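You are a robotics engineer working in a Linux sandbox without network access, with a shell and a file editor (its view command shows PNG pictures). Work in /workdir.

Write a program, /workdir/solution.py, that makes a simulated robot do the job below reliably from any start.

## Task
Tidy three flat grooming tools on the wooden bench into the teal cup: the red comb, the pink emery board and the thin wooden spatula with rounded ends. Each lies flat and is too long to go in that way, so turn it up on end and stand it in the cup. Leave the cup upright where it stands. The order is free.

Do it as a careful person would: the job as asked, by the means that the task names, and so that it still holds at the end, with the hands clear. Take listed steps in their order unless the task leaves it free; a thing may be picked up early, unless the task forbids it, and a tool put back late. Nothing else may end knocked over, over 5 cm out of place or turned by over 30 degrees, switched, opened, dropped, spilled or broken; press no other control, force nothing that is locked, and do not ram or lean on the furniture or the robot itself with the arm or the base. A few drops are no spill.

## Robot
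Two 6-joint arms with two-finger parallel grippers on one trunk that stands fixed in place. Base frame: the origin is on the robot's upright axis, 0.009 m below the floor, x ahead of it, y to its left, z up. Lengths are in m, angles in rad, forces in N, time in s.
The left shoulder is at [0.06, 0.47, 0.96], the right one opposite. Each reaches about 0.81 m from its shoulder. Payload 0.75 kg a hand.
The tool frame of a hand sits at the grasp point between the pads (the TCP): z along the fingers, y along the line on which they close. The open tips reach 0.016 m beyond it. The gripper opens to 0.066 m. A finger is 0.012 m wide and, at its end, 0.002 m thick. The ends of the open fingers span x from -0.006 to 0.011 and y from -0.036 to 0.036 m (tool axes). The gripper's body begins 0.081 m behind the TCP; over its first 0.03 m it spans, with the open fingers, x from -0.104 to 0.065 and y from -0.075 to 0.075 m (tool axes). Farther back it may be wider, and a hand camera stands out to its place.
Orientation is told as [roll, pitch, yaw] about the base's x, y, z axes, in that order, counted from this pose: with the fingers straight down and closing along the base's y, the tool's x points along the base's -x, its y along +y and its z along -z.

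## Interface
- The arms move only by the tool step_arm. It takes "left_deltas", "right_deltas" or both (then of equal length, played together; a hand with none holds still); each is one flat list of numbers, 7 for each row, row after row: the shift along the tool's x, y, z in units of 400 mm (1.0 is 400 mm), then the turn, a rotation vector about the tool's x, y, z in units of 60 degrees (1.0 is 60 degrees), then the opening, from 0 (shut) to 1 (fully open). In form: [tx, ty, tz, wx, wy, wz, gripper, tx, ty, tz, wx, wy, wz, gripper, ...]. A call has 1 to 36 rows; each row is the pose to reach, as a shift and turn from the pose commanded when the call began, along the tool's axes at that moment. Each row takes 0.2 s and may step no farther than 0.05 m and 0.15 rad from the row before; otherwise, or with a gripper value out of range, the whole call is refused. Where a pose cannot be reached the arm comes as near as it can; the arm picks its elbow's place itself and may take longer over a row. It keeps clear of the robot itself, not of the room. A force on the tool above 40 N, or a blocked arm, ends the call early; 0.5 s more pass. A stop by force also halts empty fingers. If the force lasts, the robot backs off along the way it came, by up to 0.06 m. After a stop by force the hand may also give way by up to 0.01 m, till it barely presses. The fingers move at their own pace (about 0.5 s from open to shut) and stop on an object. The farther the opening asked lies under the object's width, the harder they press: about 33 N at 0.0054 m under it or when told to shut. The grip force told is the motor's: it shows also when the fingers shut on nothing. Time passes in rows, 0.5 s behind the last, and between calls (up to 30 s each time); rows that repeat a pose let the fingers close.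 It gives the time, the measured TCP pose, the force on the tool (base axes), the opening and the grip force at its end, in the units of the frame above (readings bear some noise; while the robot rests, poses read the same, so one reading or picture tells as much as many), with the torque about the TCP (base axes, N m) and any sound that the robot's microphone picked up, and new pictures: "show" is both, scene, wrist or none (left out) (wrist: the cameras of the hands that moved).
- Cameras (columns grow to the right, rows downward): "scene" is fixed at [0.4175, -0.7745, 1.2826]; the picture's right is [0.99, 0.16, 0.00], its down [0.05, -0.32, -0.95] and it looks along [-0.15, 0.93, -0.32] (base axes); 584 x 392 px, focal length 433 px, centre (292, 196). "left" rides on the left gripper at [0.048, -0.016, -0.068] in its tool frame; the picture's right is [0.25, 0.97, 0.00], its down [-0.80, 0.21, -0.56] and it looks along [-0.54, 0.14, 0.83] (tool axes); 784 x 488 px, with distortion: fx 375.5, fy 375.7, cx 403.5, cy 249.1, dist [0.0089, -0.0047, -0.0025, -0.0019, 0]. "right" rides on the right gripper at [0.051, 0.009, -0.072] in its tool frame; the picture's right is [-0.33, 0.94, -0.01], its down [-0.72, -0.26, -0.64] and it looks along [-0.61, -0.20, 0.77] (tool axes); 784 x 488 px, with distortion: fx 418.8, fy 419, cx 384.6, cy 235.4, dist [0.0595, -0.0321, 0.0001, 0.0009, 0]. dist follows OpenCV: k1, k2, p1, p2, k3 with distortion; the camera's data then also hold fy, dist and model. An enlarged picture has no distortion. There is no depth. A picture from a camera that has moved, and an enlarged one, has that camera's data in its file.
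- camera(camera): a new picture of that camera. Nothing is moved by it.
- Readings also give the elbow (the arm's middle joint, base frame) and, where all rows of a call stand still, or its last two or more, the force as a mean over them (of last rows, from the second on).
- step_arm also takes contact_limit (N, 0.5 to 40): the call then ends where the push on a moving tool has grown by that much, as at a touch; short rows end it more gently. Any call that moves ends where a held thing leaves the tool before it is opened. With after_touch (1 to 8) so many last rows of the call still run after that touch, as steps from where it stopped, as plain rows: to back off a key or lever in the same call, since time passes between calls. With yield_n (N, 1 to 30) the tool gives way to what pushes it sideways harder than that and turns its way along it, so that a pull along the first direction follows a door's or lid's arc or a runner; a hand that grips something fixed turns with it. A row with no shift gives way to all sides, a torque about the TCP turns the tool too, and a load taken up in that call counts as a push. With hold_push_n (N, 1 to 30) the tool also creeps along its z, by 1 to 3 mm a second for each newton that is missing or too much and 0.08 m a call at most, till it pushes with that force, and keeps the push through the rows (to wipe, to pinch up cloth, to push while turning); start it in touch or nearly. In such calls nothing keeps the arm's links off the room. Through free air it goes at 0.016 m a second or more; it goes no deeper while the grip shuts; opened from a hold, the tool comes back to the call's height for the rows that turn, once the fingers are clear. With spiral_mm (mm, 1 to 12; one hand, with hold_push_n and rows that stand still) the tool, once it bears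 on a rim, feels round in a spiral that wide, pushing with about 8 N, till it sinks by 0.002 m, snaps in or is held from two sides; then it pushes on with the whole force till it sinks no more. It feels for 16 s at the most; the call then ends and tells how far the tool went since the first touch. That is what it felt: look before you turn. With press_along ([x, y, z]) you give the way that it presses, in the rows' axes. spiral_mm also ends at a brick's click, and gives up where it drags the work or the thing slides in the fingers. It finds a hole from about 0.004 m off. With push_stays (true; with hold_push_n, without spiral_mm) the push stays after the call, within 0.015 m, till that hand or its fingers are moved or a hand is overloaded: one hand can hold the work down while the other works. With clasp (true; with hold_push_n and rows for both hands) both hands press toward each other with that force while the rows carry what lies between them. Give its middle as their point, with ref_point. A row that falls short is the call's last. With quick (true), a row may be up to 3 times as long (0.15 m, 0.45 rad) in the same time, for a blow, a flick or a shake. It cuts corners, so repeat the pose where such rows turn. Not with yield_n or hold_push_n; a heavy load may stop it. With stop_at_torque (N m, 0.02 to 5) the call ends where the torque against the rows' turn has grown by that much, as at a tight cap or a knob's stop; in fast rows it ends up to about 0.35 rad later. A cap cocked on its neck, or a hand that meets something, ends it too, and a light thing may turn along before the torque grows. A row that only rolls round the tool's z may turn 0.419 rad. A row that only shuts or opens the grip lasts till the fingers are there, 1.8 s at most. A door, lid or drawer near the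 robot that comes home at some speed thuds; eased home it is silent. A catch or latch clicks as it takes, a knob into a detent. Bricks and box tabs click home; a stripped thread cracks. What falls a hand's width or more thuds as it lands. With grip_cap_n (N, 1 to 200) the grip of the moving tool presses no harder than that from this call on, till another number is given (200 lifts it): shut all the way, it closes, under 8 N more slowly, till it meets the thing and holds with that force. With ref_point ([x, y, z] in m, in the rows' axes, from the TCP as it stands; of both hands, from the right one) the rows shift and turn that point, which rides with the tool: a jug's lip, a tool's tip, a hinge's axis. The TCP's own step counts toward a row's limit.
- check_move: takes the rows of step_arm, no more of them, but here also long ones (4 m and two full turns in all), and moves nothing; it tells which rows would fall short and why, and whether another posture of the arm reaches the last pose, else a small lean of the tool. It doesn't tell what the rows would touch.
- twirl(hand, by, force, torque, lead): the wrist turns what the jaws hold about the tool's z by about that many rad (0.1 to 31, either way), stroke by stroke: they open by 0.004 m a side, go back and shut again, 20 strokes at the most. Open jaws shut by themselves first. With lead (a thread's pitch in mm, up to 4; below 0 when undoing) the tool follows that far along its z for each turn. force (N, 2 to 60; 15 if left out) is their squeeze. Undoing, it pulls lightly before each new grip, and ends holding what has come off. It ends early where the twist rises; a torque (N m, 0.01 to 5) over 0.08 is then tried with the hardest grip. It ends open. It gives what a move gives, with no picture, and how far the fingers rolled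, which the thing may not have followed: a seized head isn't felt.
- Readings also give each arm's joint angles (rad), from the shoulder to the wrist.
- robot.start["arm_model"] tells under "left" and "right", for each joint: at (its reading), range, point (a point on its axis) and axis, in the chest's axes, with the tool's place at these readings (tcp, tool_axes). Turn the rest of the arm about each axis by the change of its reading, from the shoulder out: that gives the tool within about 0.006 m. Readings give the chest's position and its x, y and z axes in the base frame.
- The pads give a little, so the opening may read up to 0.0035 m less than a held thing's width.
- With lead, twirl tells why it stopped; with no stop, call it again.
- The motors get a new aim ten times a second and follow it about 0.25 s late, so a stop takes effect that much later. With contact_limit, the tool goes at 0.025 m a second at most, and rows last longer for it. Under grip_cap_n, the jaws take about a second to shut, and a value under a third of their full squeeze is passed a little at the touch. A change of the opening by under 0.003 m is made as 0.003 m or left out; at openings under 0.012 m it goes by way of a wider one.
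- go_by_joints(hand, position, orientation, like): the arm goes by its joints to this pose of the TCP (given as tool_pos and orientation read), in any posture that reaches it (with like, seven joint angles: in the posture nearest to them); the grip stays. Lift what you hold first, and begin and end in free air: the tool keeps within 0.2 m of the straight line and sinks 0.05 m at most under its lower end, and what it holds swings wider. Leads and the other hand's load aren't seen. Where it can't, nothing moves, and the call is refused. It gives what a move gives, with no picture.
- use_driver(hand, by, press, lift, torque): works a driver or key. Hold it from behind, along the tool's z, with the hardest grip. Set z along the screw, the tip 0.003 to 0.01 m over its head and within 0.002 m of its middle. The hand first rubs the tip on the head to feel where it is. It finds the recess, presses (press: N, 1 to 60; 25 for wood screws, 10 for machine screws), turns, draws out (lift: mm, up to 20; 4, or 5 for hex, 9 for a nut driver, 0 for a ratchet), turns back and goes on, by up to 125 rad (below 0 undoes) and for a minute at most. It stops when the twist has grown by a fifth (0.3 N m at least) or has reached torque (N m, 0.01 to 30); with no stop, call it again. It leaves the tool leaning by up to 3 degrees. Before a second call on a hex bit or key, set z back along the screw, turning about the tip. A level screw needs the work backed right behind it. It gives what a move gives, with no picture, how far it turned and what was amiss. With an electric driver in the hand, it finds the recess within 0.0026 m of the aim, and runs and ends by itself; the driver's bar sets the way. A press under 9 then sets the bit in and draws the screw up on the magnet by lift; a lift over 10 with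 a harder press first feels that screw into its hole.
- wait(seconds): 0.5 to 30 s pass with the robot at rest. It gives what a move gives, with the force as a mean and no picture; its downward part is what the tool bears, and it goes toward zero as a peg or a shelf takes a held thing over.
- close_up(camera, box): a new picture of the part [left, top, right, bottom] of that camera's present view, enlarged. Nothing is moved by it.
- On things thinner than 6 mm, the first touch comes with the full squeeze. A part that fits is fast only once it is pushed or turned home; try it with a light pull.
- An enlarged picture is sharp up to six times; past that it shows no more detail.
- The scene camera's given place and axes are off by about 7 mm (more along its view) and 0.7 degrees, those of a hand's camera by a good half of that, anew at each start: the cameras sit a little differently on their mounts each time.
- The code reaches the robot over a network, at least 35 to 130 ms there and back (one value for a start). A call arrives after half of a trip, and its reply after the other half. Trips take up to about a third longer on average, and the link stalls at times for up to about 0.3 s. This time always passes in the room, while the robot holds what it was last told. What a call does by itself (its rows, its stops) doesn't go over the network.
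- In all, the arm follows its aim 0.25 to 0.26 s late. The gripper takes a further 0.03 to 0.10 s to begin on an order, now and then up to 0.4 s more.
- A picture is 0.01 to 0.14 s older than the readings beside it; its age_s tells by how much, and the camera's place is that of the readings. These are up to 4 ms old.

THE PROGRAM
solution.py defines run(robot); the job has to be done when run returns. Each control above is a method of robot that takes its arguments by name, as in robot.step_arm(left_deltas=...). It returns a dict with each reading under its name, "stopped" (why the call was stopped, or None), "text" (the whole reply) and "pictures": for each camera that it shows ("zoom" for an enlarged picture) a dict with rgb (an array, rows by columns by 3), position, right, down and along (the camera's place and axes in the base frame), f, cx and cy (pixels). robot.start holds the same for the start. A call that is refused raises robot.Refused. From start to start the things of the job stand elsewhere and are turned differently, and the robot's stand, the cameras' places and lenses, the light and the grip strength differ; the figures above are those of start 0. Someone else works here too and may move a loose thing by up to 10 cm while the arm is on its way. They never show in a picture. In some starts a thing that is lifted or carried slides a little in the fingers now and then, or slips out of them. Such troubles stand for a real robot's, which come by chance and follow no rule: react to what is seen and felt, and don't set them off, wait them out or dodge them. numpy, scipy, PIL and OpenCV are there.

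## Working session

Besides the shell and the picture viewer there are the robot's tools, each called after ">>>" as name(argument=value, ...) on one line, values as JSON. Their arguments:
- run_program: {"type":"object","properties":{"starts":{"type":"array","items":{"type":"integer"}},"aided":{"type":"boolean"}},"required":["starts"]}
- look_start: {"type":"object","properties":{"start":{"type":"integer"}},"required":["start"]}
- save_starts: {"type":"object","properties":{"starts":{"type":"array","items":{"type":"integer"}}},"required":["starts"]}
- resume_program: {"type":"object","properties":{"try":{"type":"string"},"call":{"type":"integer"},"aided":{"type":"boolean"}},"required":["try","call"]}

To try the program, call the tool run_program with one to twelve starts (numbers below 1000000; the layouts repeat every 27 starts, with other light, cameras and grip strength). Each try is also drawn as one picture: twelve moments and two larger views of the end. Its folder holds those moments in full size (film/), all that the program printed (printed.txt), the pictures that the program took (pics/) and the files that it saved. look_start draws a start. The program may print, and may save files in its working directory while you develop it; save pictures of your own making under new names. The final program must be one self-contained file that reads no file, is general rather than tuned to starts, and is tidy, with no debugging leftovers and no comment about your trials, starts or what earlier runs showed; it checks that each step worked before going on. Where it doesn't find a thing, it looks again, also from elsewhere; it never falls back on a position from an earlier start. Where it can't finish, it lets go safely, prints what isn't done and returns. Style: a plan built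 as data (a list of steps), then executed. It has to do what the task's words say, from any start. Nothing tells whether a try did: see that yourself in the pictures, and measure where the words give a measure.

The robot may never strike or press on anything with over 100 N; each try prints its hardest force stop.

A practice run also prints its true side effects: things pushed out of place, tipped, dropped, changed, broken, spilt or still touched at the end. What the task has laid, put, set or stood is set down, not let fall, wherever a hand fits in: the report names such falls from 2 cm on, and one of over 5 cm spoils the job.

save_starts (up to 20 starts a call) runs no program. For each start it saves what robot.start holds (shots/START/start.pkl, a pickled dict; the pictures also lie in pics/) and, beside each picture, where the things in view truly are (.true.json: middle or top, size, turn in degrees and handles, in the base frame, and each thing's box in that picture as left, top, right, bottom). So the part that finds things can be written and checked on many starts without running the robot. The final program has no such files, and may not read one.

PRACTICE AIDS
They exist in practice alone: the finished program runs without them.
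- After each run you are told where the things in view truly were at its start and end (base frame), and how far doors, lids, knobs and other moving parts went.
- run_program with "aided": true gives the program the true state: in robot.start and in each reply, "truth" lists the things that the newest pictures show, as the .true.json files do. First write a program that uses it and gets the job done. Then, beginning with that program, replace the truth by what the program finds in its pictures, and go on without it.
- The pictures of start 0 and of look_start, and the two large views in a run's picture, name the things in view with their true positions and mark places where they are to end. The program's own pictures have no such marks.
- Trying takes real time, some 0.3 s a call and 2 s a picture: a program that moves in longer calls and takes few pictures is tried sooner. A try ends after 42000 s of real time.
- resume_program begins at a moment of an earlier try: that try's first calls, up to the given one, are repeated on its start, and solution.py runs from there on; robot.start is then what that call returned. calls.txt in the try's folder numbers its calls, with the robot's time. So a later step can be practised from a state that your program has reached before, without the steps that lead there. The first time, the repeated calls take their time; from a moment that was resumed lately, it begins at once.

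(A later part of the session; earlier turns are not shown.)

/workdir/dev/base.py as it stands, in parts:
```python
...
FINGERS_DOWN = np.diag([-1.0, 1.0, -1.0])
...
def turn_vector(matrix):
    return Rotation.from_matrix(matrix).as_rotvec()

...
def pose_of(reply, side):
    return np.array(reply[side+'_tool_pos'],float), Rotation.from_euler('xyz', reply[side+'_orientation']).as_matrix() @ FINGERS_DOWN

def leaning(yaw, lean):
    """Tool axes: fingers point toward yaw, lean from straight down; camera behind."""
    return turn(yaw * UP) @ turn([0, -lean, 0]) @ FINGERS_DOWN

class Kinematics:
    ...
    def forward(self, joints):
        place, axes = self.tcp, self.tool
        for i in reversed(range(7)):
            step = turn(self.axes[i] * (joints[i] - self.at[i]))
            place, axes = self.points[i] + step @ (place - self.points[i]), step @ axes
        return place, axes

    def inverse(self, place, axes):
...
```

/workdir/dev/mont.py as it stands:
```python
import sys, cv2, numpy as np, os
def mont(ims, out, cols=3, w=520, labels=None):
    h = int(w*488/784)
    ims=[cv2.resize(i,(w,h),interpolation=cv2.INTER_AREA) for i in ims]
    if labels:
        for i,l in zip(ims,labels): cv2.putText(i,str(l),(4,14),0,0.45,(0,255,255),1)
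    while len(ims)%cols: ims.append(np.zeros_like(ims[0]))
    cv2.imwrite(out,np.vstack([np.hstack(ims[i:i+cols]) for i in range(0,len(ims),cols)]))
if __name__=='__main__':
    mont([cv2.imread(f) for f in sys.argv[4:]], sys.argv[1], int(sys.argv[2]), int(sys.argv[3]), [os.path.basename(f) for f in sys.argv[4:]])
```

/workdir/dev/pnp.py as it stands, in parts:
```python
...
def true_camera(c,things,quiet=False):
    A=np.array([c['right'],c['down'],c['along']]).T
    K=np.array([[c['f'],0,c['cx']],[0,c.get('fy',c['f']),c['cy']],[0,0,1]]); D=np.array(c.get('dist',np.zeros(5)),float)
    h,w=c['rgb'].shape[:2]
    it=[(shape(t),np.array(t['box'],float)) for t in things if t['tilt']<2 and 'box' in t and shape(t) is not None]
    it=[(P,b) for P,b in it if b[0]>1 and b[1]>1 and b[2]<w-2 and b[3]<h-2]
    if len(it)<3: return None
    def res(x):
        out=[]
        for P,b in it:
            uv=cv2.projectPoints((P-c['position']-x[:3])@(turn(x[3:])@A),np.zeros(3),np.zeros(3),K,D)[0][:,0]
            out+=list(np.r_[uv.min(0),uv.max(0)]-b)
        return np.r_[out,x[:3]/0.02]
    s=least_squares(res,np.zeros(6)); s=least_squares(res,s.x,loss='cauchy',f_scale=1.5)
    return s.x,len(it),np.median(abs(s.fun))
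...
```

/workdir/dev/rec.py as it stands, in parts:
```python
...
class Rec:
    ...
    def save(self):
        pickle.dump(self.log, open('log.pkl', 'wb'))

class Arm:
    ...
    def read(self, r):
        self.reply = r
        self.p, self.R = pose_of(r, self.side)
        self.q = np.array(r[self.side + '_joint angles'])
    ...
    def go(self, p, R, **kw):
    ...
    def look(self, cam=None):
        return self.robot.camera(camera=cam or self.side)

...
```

View /workdir/pics/a.png

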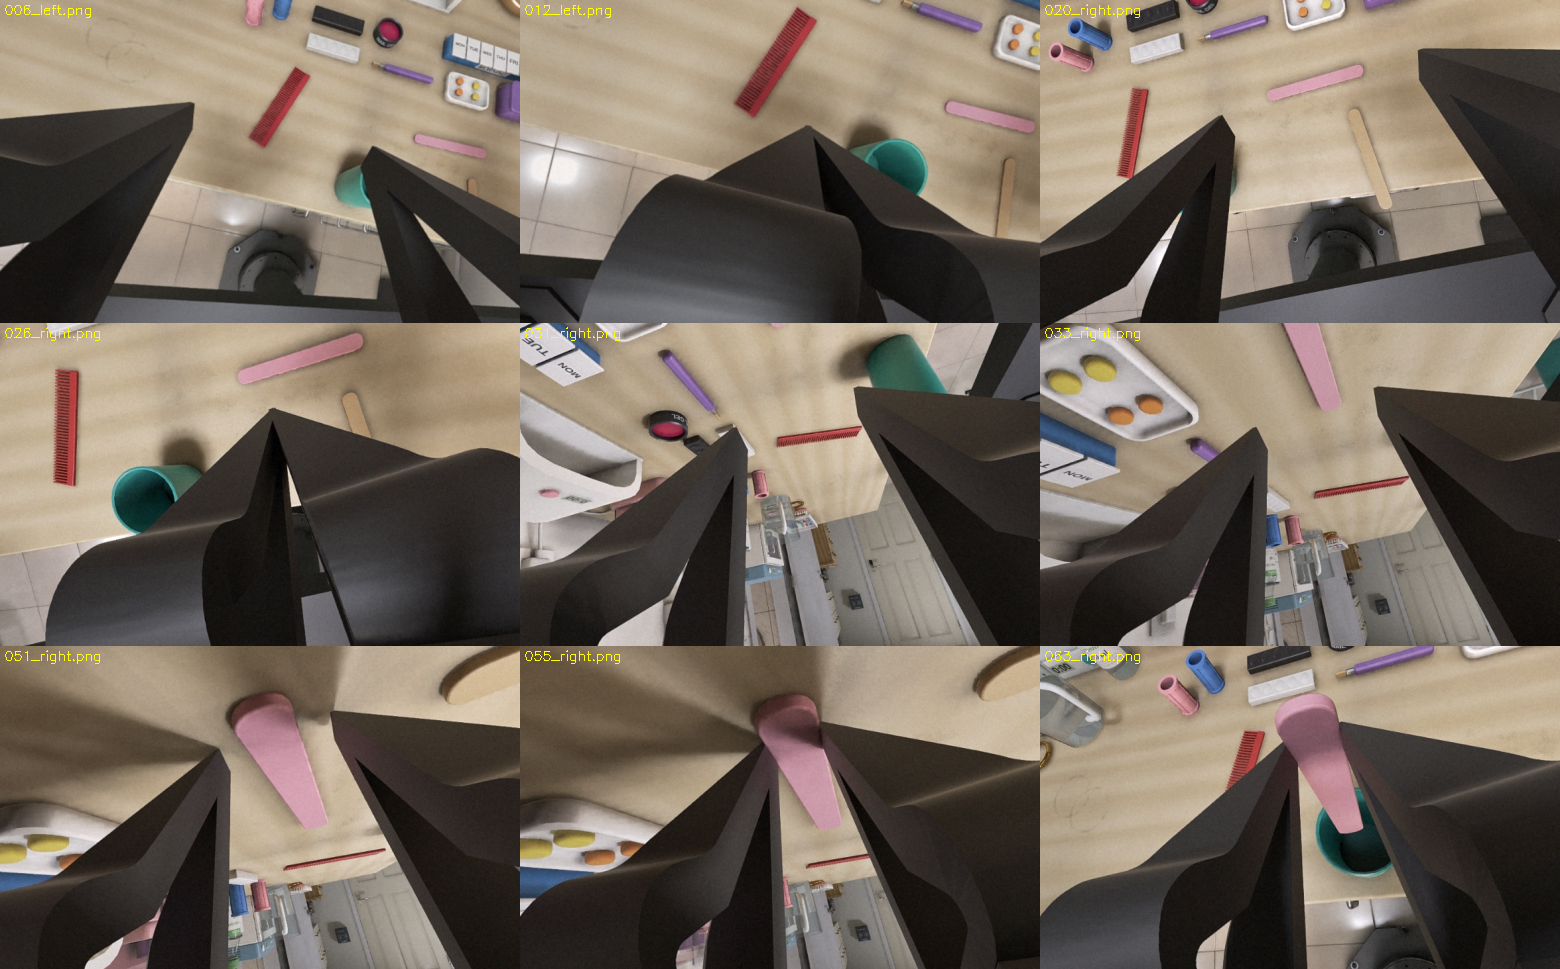

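```bash
cd /workdir; python3 -c "
import pickle
log=pickle.load(open('runs/002_start0/log.pkl','rb'))
print([(i,list(r['pictures']),len(r.get('truth',[]))) for i,(n,k,r) in enumerate(log) if r['pictures']])
print(log[5][2]['truth'][:1], [t for t in log[5][2]['truth'] if 'tilt' not in t][:1])
"; sed -i "s/t\['tilt'\]<2/t.get('tilt',9)<2/" dev/pnp.py; python3 dev/pnp.py runs/002_start0; cat > dev/pnp0.py <<'EOF'
from pnp import *
for i in range(16):
    s=pickle.load(open(f'shots/{i}/start.pkl','rb'))
    for cam in('left','right'):
        c=s['pictures'][cam]
        o=true_camera(c,json.load(open(f'shots/{i}/pics/000_{cam}.true.json'))['things'])
        if o is None: continue
        x=o[0]; p,R=pose_of(s,cam); d=x[:3]+np.cross(x[3:],p-c['position'])
        print(i,cam,'cam mm',x[:3]*1000,'deg',np.degrees(x[3:]),'tcp mm',d*1000,o[1],'%.1f'%o[2])
EOF
python3 dev/pnp0.py
```

```text
[(0, ['scene', 'right', 'left'], 7), (2, ['left'], 7), (5, ['left'], 8), (7, ['left'], 8), (10, ['left'], 13), (12, ['left'], 7), (14, ['right'], 11), (17, ['right'], 15), (19, ['right'], 10), (22, ['right'], 16), (24, ['right'], 12), (26, ['right'], 16), (28, ['right'], 16), (31, ['right'], 16), (32, ['scene'], 16), (45, ['right'], 16), (46, ['zoom'], 16), (48, ['right'], 16), (50, ['right'], 16), (52, ['right'], 16), (55, ['right'], 16), (56, ['scene'], 16)]
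[{'name': 'wide comb', 'centre': [0.514, 0.154, 0.871], 'size': [0.16, 0.033, 0.005], 'yaw': 154.0, 'tilt': 0, 'foot_top_z': [0.869, 0.874]}] []
0 left cam mm [  3.  -25.6  11.4] deg [ 1.5  1.8 -4.4] tcp mm [  2.2 -27.4  10.3] 3 0.3
0 right cam mm [ 4.9 -5.6 -3.9] deg [ 0.1 -0.4 -2.3] tcp mm [ 5.  -7.6 -3.5] 5 0.3
1 left cam mm [-7.7 -5.   8.9] deg [-1.3  0.5  0.8] tcp mm [-8.4 -5.9  8.2] 5 0.4
1 right cam mm [-4.3  6.4 -0.1] deg [ 1.6  0.4 -2.3] tcp mm [-5.5  6.3 -1. ] 6 0.3
2 left cam mm [ 6.4 11.5 -3.8] deg [-1.   3.3  0.1] tcp mm [ 2.2 10.3 -6.8] 5 0.6
2 right cam mm [-4.3 14.5 -3.9] deg [ 1.4 -2.  -1.7] tcp mm [-2.5 14.6 -2.5] 5 0.4
3 left cam mm [-2.3 11.1  3.8] deg [ 3.1  0.9 -3.5] tcp mm [-2.7 11.4  3.5] 7 0.5
3 right cam mm [ 0.7 -1.7 -3.8] deg [-0.6 -2.6  3.6] tcp mm [ 4.8  0.3 -1.6] 6 0.4
4 left cam mm [-8.5  2.5  3.8] deg [-1.8  0.9 -3.2] tcp mm [-8.6 -2.6  2.5] 4 0.5
4 right cam mm [150.3 -30.  114.7] deg [ 2.8 21.6 -0.6] tcp mm [124.8 -27.2  96.7] 3 5.7
5 left cam mm [-6.  -1.   2.6] deg [-1.8  1.5 -1.3] tcp mm [-7.4 -4.1  0.9] 5 0.7
5 right cam mm [6.8 3.  0.2] deg [1.8 1.2 0.9] tcp mm [ 5.4  6.1 -1.3] 5 0.3
6 left cam mm [-152.8    7.3 -120.8] deg [  1.8 -27.2  -5. ] tcp mm [-117.8    5.4  -98.4] 3 0.4
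6 right cam mm [1.3 1.2 3.2] deg [-1.   1.2 -0.7] tcp mm [-0.3 -0.7  2.4] 3 0.3
7 right cam mm [-11.1   0.6  -7.1] deg [-0.1 -3.   1.1] tcp mm [-7.2  1.3 -4.6] 5 0.4
8 left cam mm [ 4.1 -5.9 -9.1] deg [ 1.6 -1.   0.5] tcp mm [ 5.3 -3.6 -8. ] 3 0.3
8 right cam mm [-11.2  -3.1   0.5] deg [-1.6  1.5  1.9] tcp mm [-12.4  -3.3  -0.4] 4 0.5
9 left cam mm [ 0.3 -1.  -3.3] deg [-0.4 -0.2  1.6] tcp mm [-0.1 -0.  -3.3] 4 0.4
9 right cam mm [-1.5  5.3  8.2] deg [ 1.5  1.  -3.1] tcp mm [-3.4  4.3  7. ] 7 0.5
10 left cam mm [-7.5 -7.6  8. ] deg [-1.6 -2.9 -1.5] tcp mm [ -3.7 -10.8  10.3] 5 0.6
10 right cam mm [146.2   7.6 148.2] deg [ 3.2 22.1  0.7] tcp mm [120.6  11.9 129.5] 5 1.3
11 left cam mm [-1.5  9.1  1.4] deg [-0.5 -0.4 -1.7] tcp mm [-0.6  6.8  1.7] 3 0.6
11 right cam mm [-4.   1.4 -9.6] deg [ 3.5 -0.2 -4. ] tcp mm [ -4.6   1.8 -10.1] 8 0.6
12 left cam mm [ -3.6 -11.4 -12.1] deg [-1.3 -2.7  1.2] tcp mm [ -0.5 -11.9  -9.7] 4 0.6
12 right cam mm [ 6.4 -8.6  4. ] deg [-0.2 -0.5 -0.7] tcp mm [ 6.9 -9.4  4.4] 7 0.8
13 left cam mm [-9.3  6.3 -3.1] deg [ 2.   0.9 -1.5] tcp mm [-10.    7.4  -3.4] 4 0.5
13 right cam mm [-7.9 -1.  -2.5] deg [ 4.  -0.4  3.7] tcp mm [-6.4  7.2 -3.4] 4 0.3
15 right cam mm [ -0.1 -10.3   5.3] deg [ 3.7  1.2 -1.3] tcp mm [-1.8 -7.2  3.5] 7 0.5
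```

```bash
cd /workdir; cat > dev/e2.py <<'EOF'

def run(robot):
    robot = Rec(robot)
    try:
        main(robot)
    finally:
        robot.save()

def main(robot):
    rng = np.random.default_rng(0)
    d = np.radians
    data = []
    for side, s in (('left', 1), ('right', -1)):
        Arm(robot, side).go([0.28, 0.4 * s, 1.2], leaning(0, 0))
    for side, s in (('left', 1), ('right', -1)):
        a = Arm(robot, side)
        for p, R in (([0.37, 0.02*s, 1.08], leaning(d(180), d(-60))), ([0.42, 0.2*s, 1.05], leaning(d(-90*s), d(30))), ([0.5, 0.02*s, 1.08], leaning(d(180-80*s), d(-60))), ([0.3, 0.4*s, 1.15], leaning(0, 0))):
            p = np.array(p)
            r = robot.go_by_joints(hand=side, position=list(p), orientation=list(Rotation.from_matrix(R @ FINGERS_DOWN).as_euler('xyz')), like=list(a.kin.inverse(p, R)))
            a.read(r); a.look()
            q0 = a.kin.inverse(p, R)
            data.append((side, 'j', q0, a.q, r[side + '_force'], r['time_s']))
            for i in range(12):
                q1 = q0 + rng.uniform(-1, 1, 7) * np.array([.06, .06, 0, .08, .08, .08, .08]) * (1 if i < 11 else 0)
                p1, R1 = a.kin.forward(q1)
                rows = []
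                for k in (1, 2, 3, 4, 5, 5)[:5 + i % 2]:
                    rows += list(R.T @ (p1 - p) / 0.4 * k / 5) + list(turn_vector(R.T @ R1) / (np.pi / 3) * k / 5) + [1.0]
                r = robot.step_arm(**{side + '_deltas': [float(x) for x in rows]})
                if r['stopped']: print(r['stopped'])
                a.read(r); p, R = p1, R1
                data.append((side, 's', q1, a.q, r[side + '_force'], r['time_s']))
            r = robot.wait(seconds=2); a.read(r)
            data.append((side, 'w', q1, a.q, r[side + '_force'], r['time_s']))
    pickle.dump(data, open('id.pkl', 'wb'))
EOF
cat dev/base.py dev/rec.py dev/e2.py > solution.py
```

```text
(no output)
```

>>> run_program(starts=[3], aided=true)

```text
start 3: the program ran to its end; ended at 206 s after 122 calls; force stops 0; side effects: none; picture: runs/003_start3/film.png
truly, at the start (base frame, m): wide comb middle [0.45, 0.172, 0.872], turned -110.0 degrees; rinse cup middle [0.33, 0.015, 0.92], turned -151.0 degrees; emery board middle [0.402, -0.071, 0.872], turned 77.0 degrees; wooden spatula middle [0.368, -0.156, 0.871], turned 104.0 degrees; vitamin tablet middle [0.528, -0.143, 0.877], turned -99.0 degrees; vitamin tablet middle [0.526, -0.181, 0.877], turned -95.0 degrees; nail swatch stick middle [0.558, 0.117, 0.876], turned -94.0 degrees; pill dish middle [0.534, -0.162, 0.876], turned -94.0 degrees; retainer case lid middle [0.526, -0.271, 0.897], turned to -0.0 degrees (shut 0.0, open 115.0); vitamin tablet middle [0.553, -0.144, 0.877], turned -88.0 degrees; gel brush middle [0.544, -0.024, 0.875], turned -94.0 degrees; vitamin tablet middle [0.551, -0.183, 0.877], turned -88.0 degrees; retainer case middle [0.527, -0.271, 0.882], turned -94.0 degrees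; hair roller middle [0.583, 0.271, 0.899], turned -94.0 degrees; hair roller middle [0.61, 0.224, 0.899], turned -94.0 degrees; nail swatch stick middle [0.618, 0.113, 0.876], turned -94.0 degrees
truly, at the end (base frame, m): wide comb middle [0.45, 0.172, 0.872], turned -110.0 degrees; rinse cup middle [0.33, 0.015, 0.92], turned -151.0 degrees; emery board middle [0.402, -0.071, 0.872], turned 77.0 degrees; wooden spatula middle [0.368, -0.156, 0.871], turned 104.0 degrees; hand wash pump middle [0.521, -0.491, 1.018], slid to -0.0 (shut 0.0, open 0.013); hand wash bottle middle [0.532, -0.492, 0.933], turned -94.0 degrees; rechargeable battery middle [0.545, -0.447, 0.894], turned -94.0 degrees; retainer case lid middle [0.526, -0.271, 0.897], turned to -0.0 degrees (shut 0.0, open 115.0); rechargeable battery middle [0.568, -0.416, 0.894], turned -94.0 degrees; retainer case middle [0.527, -0.271, 0.882], turned -94.0 degrees; rechargeable battery middle [0.59, -0.386, 0.894], turned -94.0 degrees; electric toothbrush head middle [0.645, -0.575, 1.062], turned to 0.0 degrees (shut -8.0, open 8.0); water jug middle [0.609, 0.464, 0.932], turned -114.0 degrees; hair roller middle [0.583, 0.271, 0.899], turned -94.0 degrees; morning sunday lid middle [0.602, -0.3, 0.892], turned to -0.0 degrees (shut 0.0, open 120.0); vitamin tablet middle [0.526, -0.181, 0.877], turned -95.0 degrees
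truly, parts that move: retainer case lid turns from 0 (shut) to 115 (open) degrees: -0 at the start, -0 to -0 on the way, -0 at the end; morning tuesday lid turns from 0 (shut) to 120 (open) degrees: -0 at the start, -0 to -0 on the way, -0 at the end; morning monday lid turns from 0 (shut) to 120 (open) degrees: -0 at the start, -0 to -0 on the way, -0 at the end; morning wednesday lid turns from 0 (shut) to 120 (open) degrees: -0 at the start, -0 to -0 on the way, -0 at the end; hand wash pump slides from 0 (shut) to 13 (open) mm: -0 at the start, -0 to -0 on the way, -0 at the end; roller heater switch turns from 0 (shut) to 20 (open) degrees: 0 at the start, 0 to 0 on the way, 0 at the end; roller heater lid turns from 0 (shut) to 95 (open) degrees: -0 at the start, -0 to -0 on the way, -0 at the end; nail lamp start button slides from 0 (shut) to 3 (open) mm: -0 at the start, -0 to -0 on the way, -0 at the end
go left [0.28 0.4  1.2 ] err mm [ 2.8  0.  -0.5] deg [-0.2873  0.8019  0.1166] F [9.5, -3.6, 12.8]
go right [ 0.28 -0.4   1.2 ] err mm [ 3.6  0.2 -3. ] deg [ 0.5167  0.5146 -0.2315] F [11.2, 4.8, 10.2]
```

```bash
cd /workdir; python3 -c "
import pickle, numpy as np
D=pickle.load(open('runs/003_start3/id.pkl','rb'))
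ix=[0,1,3,4,5,6]; qp=D[0][3]
for i,(s,k,qc,q,F,t) in enumerate(D):
    if i<14 or 56<=i<70: print(s[0],k,'dq',' '.join('%5.0f'%x for x in (q-qp)[ix]*1000),'| cmd-q',' '.join('%4.0f'%x for x in (qc-q)[ix]*1000),F,t)
    qp=q
np.set_printoptions(precision=0,suppress=True)
for b in range(8):
    B=D[b*14:b*14+13]
    dq=np.diff([x[3] for x in B],axis=0)[:,ix]*1000; e=np.array([x[2]-x[3] for x in B[1:]])[:,ix]*1000
    up=np.array([e[dq[:,j]>4,j].mean() for j in range(6)]); dn=np.array([e[dq[:,j]<-4,j].mean() for j in range(6)])
    sd=np.array([np.sqrt(e[dq[:,j]>4,j].var()/2+e[dq[:,j]<-4,j].var()/2) for j in range(6)])
    print(B[0][0],'half',(up-dn)/2,'mid',(up+dn)/2,'sd',sd)
"
```

```text
l j dq     0     0     0     0     0     0 | cmd-q    4   -3  -13   -6    1  -10 [-3.7, 8.8, 0.0] 7.5
l s dq    18     0   -72    47    63     7 | cmd-q    2  -30  -19   -3    4    1 [0.5, 4.8, -7.0] 9.1
l s dq    12     7   113  -125    -7   -82 | cmd-q    1   -5   -4   -7    2   -9 [1.0, -1.9, 5.3] 10.9
l s dq     0     0   -41    45   -59   -11 | cmd-q    1  -49   -7   -5   -9    1 [0.6, -0.3, -7.2] 12.4
l s dq   -68    17     3    10    80   152 | cmd-q   -3   -6    2   -1    3    1 [-0.3, 1.3, 3.6] 14.2
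l s dq    61     2   -26   -31   -35   -72 | cmd-q    3  -11   -8  -10   -6    1 [-4.4, 14.4, -3.4] 15.8
l s dq   -40     0    80    31   -31   -35 | cmd-q   -2  -30   -1   -5    1    3 [3.9, -14.7, 1.3] 17.6
l s dq    30    -5    -2   -15     8   -31 | cmd-q    2  -43   -6  -11    1   -4 [4.5, -12.6, -3.4] 19.1
l s dq    29    17    -1   -30   -43     7 | cmd-q    2   -6   -7   -8   -2   -0 [-1.3, 4.4, 1.7] 20.9
l s dq   -42     0  -126    49   -18   -12 | cmd-q   -2   -5  -13   -2   -6    2 [-5.1, 12.9, -1.4] 22.6
l s dq    11   -22    12    85    16     2 | cmd-q    2  -43   -1   -1    5    2 [6.9, -21.1, 1.6] 24.3
l s dq     9    36   121   -66    10    85 | cmd-q   -1   -4   -1   -6    5   -0 [2.2, -1.1, 4.7] 25.9
l s dq   -13   -10   -58    -2    16   -14 | cmd-q   -3  -45  -16   -4    1   -6 [0.3, -0.9, -7.5] 27.7
l w dq     0     0    -2     0     0     0 | cmd-q   -3  -45  -14   -4    1   -6 [0.4, 0.1, -7.9] 30.2
r j dq   986   724  -302 -1041  -599 -1904 | cmd-q    4   -3  -16  -11   -4    1 [-6.9, -19.1, -3.4] 107.8
r s dq    35     5     0   -80    23    33 | cmd-q    3   -2   -6   -9    7    3 [0.1, -4.1, 2.4] 109.4
r s dq   -14    11   -40    87   -42    42 | cmd-q    0   -6  -16   -6   -2    5 [-6.9, -17.2, -3.8] 111.2
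r s dq    32   -11    49   -66   -10   -33 | cmd-q    1  -50    7  -10   -5   -6 [5.9, 23.1, 2.0] 112.7
r s dq     0    -2    26    63    15   -77 | cmd-q   -1  -25    1   -1    6   -3 [4.8, 13.4, 2.3] 114.5
r s dq   -98   -15   -86    64   -48    23 | cmd-q   -3  -49  -14   -3   -5    6 [0.3, 1.3, -8.1] 116.1
r s dq    33     0    53   -31    -6    -9 | cmd-q    3  -24    5  -12   -3   -1 [3.5, 10.9, 4.6] 117.8
r s dq    16     7   -58    28     7    72 | cmd-q    2   -7   -9   -5    3    7 [-5.3, -20.7, -6.2] 119.4
r s dq    35     1    93   -40   105    -4 | cmd-q    3  -12   -1   -7    6   -4 [2.7, 6.4, 4.4] 121.2
r s dq    -9    53   -84     3  -110   -54 | cmd-q   -3   -3  -20    1   -5   -4 [-7.0, -20.4, -4.1] 122.7
r s dq   -38   -33   -32  -103    33    77 | cmd-q   -1  -55   -1  -15    0   10 [0.4, 0.5, -8.8] 124.5
r s dq   -14    21    81   136    56     9 | cmd-q   -3   -1   -4    2    7   -1 [0.8, 2.8, 5.2] 126.0
r s dq    24     0    -5   -64   -23   -79 | cmd-q    2  -40  -13   -8   -4    1 [0.3, 1.5, -5.9] 127.8
r w dq     0     0     0    -2     0     0 | cmd-q    2  -40  -13   -6   -4    1 [0.6, 1.7, -5.2] 130.4
left half [ 2. 19.  5.  3.  3.  1.] mid [ -1. -24.  -7.  -6.  -0.  -1.] sd [1. 1. 3. 2. 3. 3.]
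left half [ 3. 18.  6.  3.  6.  3.] mid [ -0. -20.  -6.   4.   0.  -0.] sd [1. 1. 3. 3. 3. 4.]
left half [ 2. 20.  6.  3.  3.  0.] mid [  1. -28.  -5.   5.  -3.  -1.] sd [1. 2. 4. 3. 3. 4.]
left half [ 3. 13.  7.  3.  3.  3.] mid [  0. -11.  -6.  -1.  -0.  -0.] sd [3. 3. 3. 3. 3. 3.]
right half [ 2. 24.  7.  4.  4.  4.] mid [  0. -28.  -5.  -6.   0.   1.] sd [1. 3. 5. 3. 2. 3.]
right half [ 2. 18.  9.  4.  6.  3.] mid [ -0. -21.  -7.   3.  -2.   1.] sd [2. 2. 2. 3. 3. 3.]
right half [ 3. 23.  6.  3.  8.  2.] mid [ -1. -27.  -9.   4.  -1.  -1.] sd [1. 4. 6. 3. 4. 4.]
right half [ 2. 14.  9.  3.  4.  3.] mid [ -0. -10.  -9.  -0.   1.  -0.] sd [2. 2. 2. 2. 2. 3.]
```

```bash
cd /workdir; cat > dev/feat.py <<'EOF'
from pnp import *
from mont import mont
ims=[];lab=[]
for i in (0,2,3,4,5,6,7,8,9,10,12,15):
    s=pickle.load(open(f'shots/{i}/start.pkl','rb'))
    cam='left' if i==3 else 'right'
    c=s['pictures'][cam]
    t=[t for t in json.load(open(f'shots/{i}/pics/000_{cam}.true.json'))['things'] if t['name']=='wooden spatula']
    if not t: continue
    b=t[0]['box']; cx,cy=(b[0]+b[2])//2,(b[1]+b[3])//2
    im=cv2.GaussianBlur(np.array(c['rgb']).astype(np.float32),(0,0),1.0)
    L=np.log(im+8)
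    x0=np.clip(cx-110,0,784-220); y0=np.clip(cy-100,0,488-200)
    sl=np.s_[y0:y0+200,x0:x0+220]
    rb=(L[...,0]-L[...,2])[sl]; rb=rb-np.median(rb); l=L.mean(2)[sl]; l=l-np.median(l)
    g=lambda a,k: cv2.cvtColor(np.clip(128+a*k,0,255).astype(np.uint8),cv2.COLOR_GRAY2BGR)
    ims.append(np.hstack([np.array(c['rgb'])[sl][:,:,::-1],g(rb,600)]))
while len(ims)%4: ims.append(ims[0]*0)
cv2.imwrite('pics/a.png',np.vstack([np.hstack(ims[i:i+4]) for i in range(0,len(ims),4)]))
EOF
python3 dev/feat.py
```

```text
(no output)
```

View /workdir/pics/a.png

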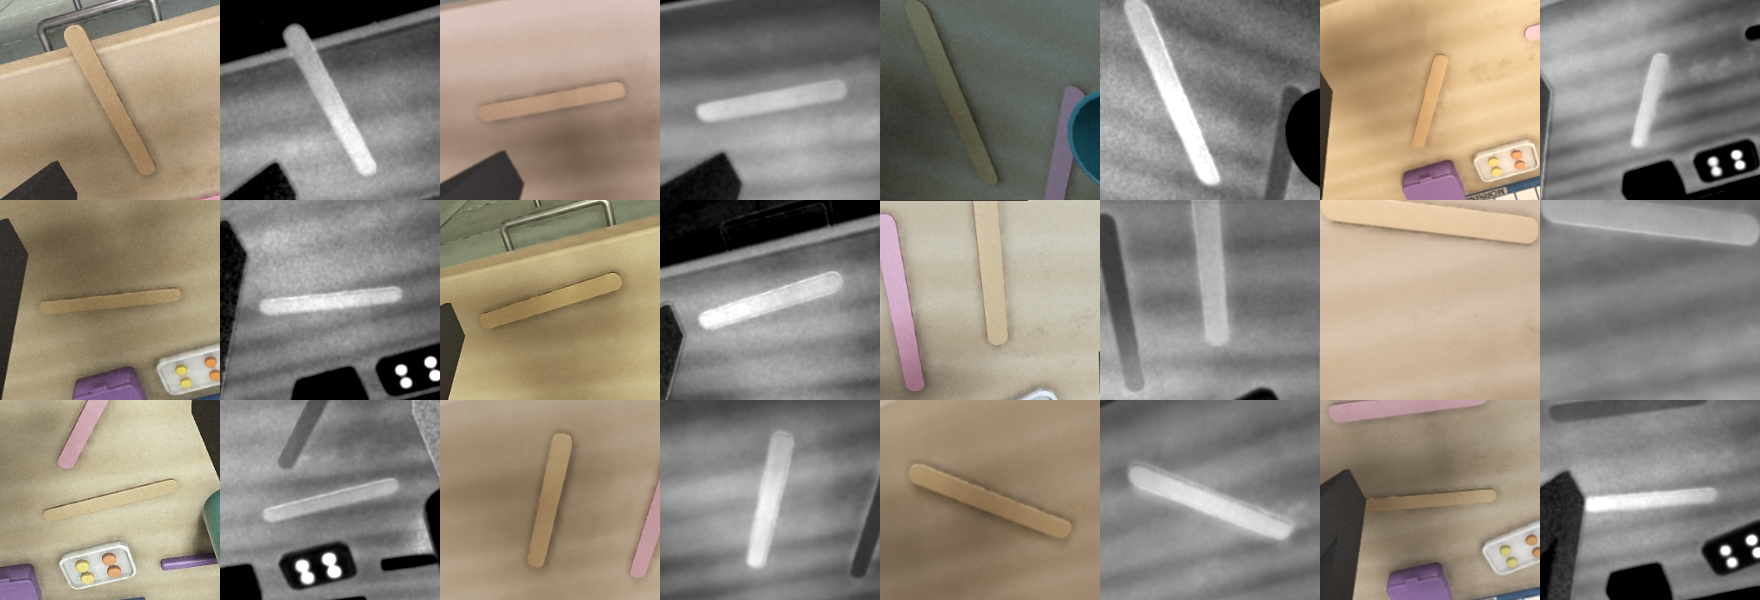

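```bash
cd /workdir; cat > dev/colstat.py <<'EOF'
from pnp import *
np.set_printoptions(precision=2)
out={}
for i in range(16):
    s=pickle.load(open(f'shots/{i}/start.pkl','rb'))
    for cam in('left','right'):
        c=s['pictures'][cam]
        rgb=np.array(c['rgb']).astype(np.float32)
        L=np.log(cv2.GaussianBlur(rgb,(0,0),1.5)+8)
        F=np.dstack([L[...,0]-L[...,1],L[...,2]-L[...,1],L[...,1]])
        for t in json.load(open(f'shots/{i}/pics/000_{cam}.true.json'))['things']:
            if t['name'] not in('wide comb','emery board','wooden spatula','rinse cup','gel brush'): continue
            b=t['box']; x,y=(b[0]+b[2])//2,(b[1]+b[3])//2
            if b[0]<2 or b[1]<2 or b[2]>781: continue
            reg=F[max(b[1]-30,0):b[3]+30,max(b[0]-30,0):b[2]+30].reshape(-1,3)
            reg=reg[reg[:,2]>np.percentile(reg[:,2],85)-0.35]
            bg=np.median(reg,axis=0)
            d=F[y,x]-bg
            if d[2]<-0.6 and abs(d[0])<0.3: continue
            out.setdefault(t['name'],[]).append(np.r_[d,bg])
for k,v in out.items():
    v=np.array(v); print(k,len(v)); print(np.percentile(v,[0,10,50,90,100],axis=0))
EOF
python3 dev/colstat.py; python3 -c "
import cv2,numpy as np
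a=cv2.imread('runs/002_start0/pics/063_right.png'); b=cv2.imread('shots/2/pics/000_left.png')[60:304,220:612]
b=cv2.resize(b,(784,488),interpolation=cv2.INTER_CUBIC)
c=cv2.resize(cv2.imread('shots/3/pics/000_scene.png')[0:160,150:407],(784,488),interpolation=cv2.INTER_CUBIC)
d=cv2.resize(cv2.imread('runs/002_start0/pics/064_scene.png')[10:290,100:550],(784,488),interpolation=cv2.INTER_CUBIC)
g=lambda x:(255*(x/255.)**0.6).astype(np.uint8)
cv2.imwrite('pics/a.png',np.vstack([np.hstack([a,b]),g(np.hstack([c,d]))]))"
```

```text
Traceback (most recent call last):
  File "/workdir/dev/colstat.py", line 13, in <module>
    b=t['box']; x,y=(b[0]+b[2])//2,(b[1]+b[3])//2
      ~^^^^^^^
KeyError: 'box'
```

View /workdir/pics/a.png

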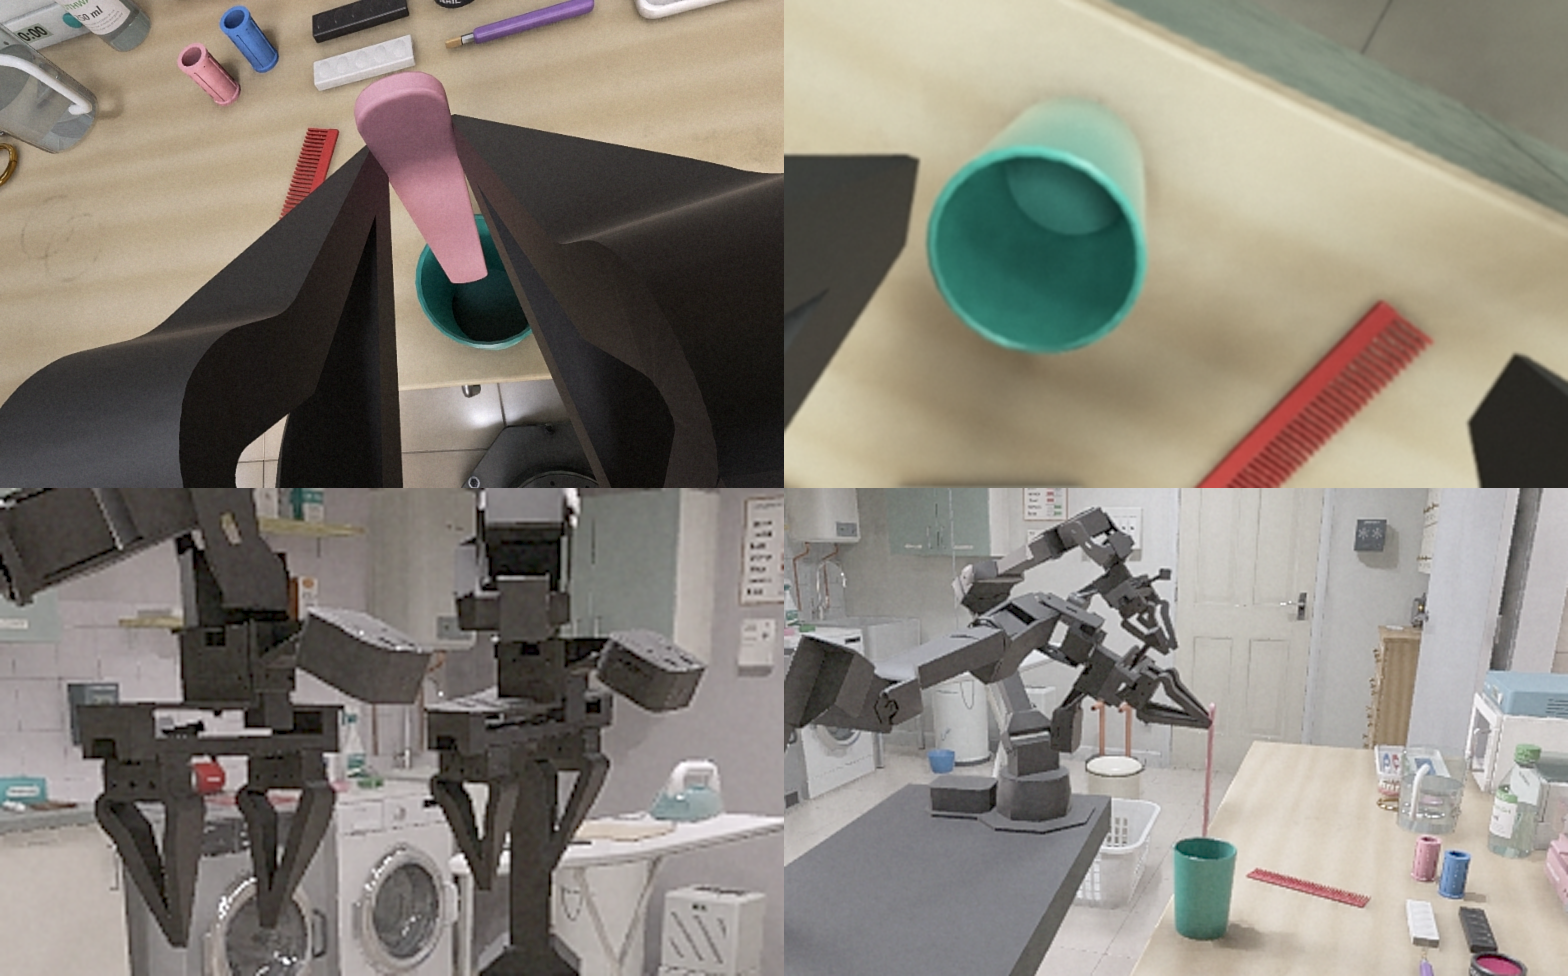

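```bash
cd /workdir; sed -i "s/'gel brush'): continue/'gel brush') or 'box' not in t: continue/" dev/colstat.py; python3 dev/colstat.py
```

```text
wide comb 16
[[ 0.47 -0.1  -1.26 -0.06 -0.21  4.54]
 [ 0.51 -0.04 -1.19  0.03 -0.2   4.95]
 [ 0.7   0.04 -1.02  0.09 -0.17  5.18]
 [ 0.88  0.27 -0.77  0.18 -0.06  5.31]
 [ 0.96  0.31 -0.71  0.24 -0.05  5.38]]
rinse cup 20
[[-1.15  0.02 -1.26 -0.08 -0.25  4.67]
 [-1.09  0.03 -1.16  0.02 -0.2   4.96]
 [-0.86  0.1  -0.76  0.08 -0.15  5.11]
 [-0.57  0.19  0.02  0.15 -0.05  5.29]
 [-0.4   0.22  0.06  0.23 -0.04  5.32]]
wooden spatula 16
[[ 0.02 -0.14 -0.12  0.04 -0.31  4.92]
 [ 0.03 -0.13 -0.11  0.08 -0.27  4.95]
 [ 0.05 -0.09 -0.04  0.13 -0.21  5.08]
 [ 0.06 -0.06  0.03  0.19 -0.1   5.25]
 [ 0.11 -0.04  0.05  0.22 -0.06  5.31]]
emery board 25
[[ 0.04  0.17 -0.11 -0.07 -0.26  4.68]
 [ 0.08  0.18 -0.08  0.04 -0.22  4.93]
 [ 0.12  0.21 -0.    0.1  -0.17  5.19]
 [ 0.17  0.24  0.06  0.18 -0.06  5.31]
 [ 0.21  0.25  0.1   0.23 -0.05  5.38]]
gel brush 20
[[-0.04  0.07 -0.46 -0.05 -0.24  4.41]
 [-0.02  0.32 -0.39  0.04 -0.2   4.88]
 [ 0.11  0.45 -0.28  0.08 -0.14  5.18]
 [ 0.16  0.49 -0.16  0.14 -0.06  5.24]
 [ 0.17  0.52 -0.12  0.17 -0.05  5.42]]
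```

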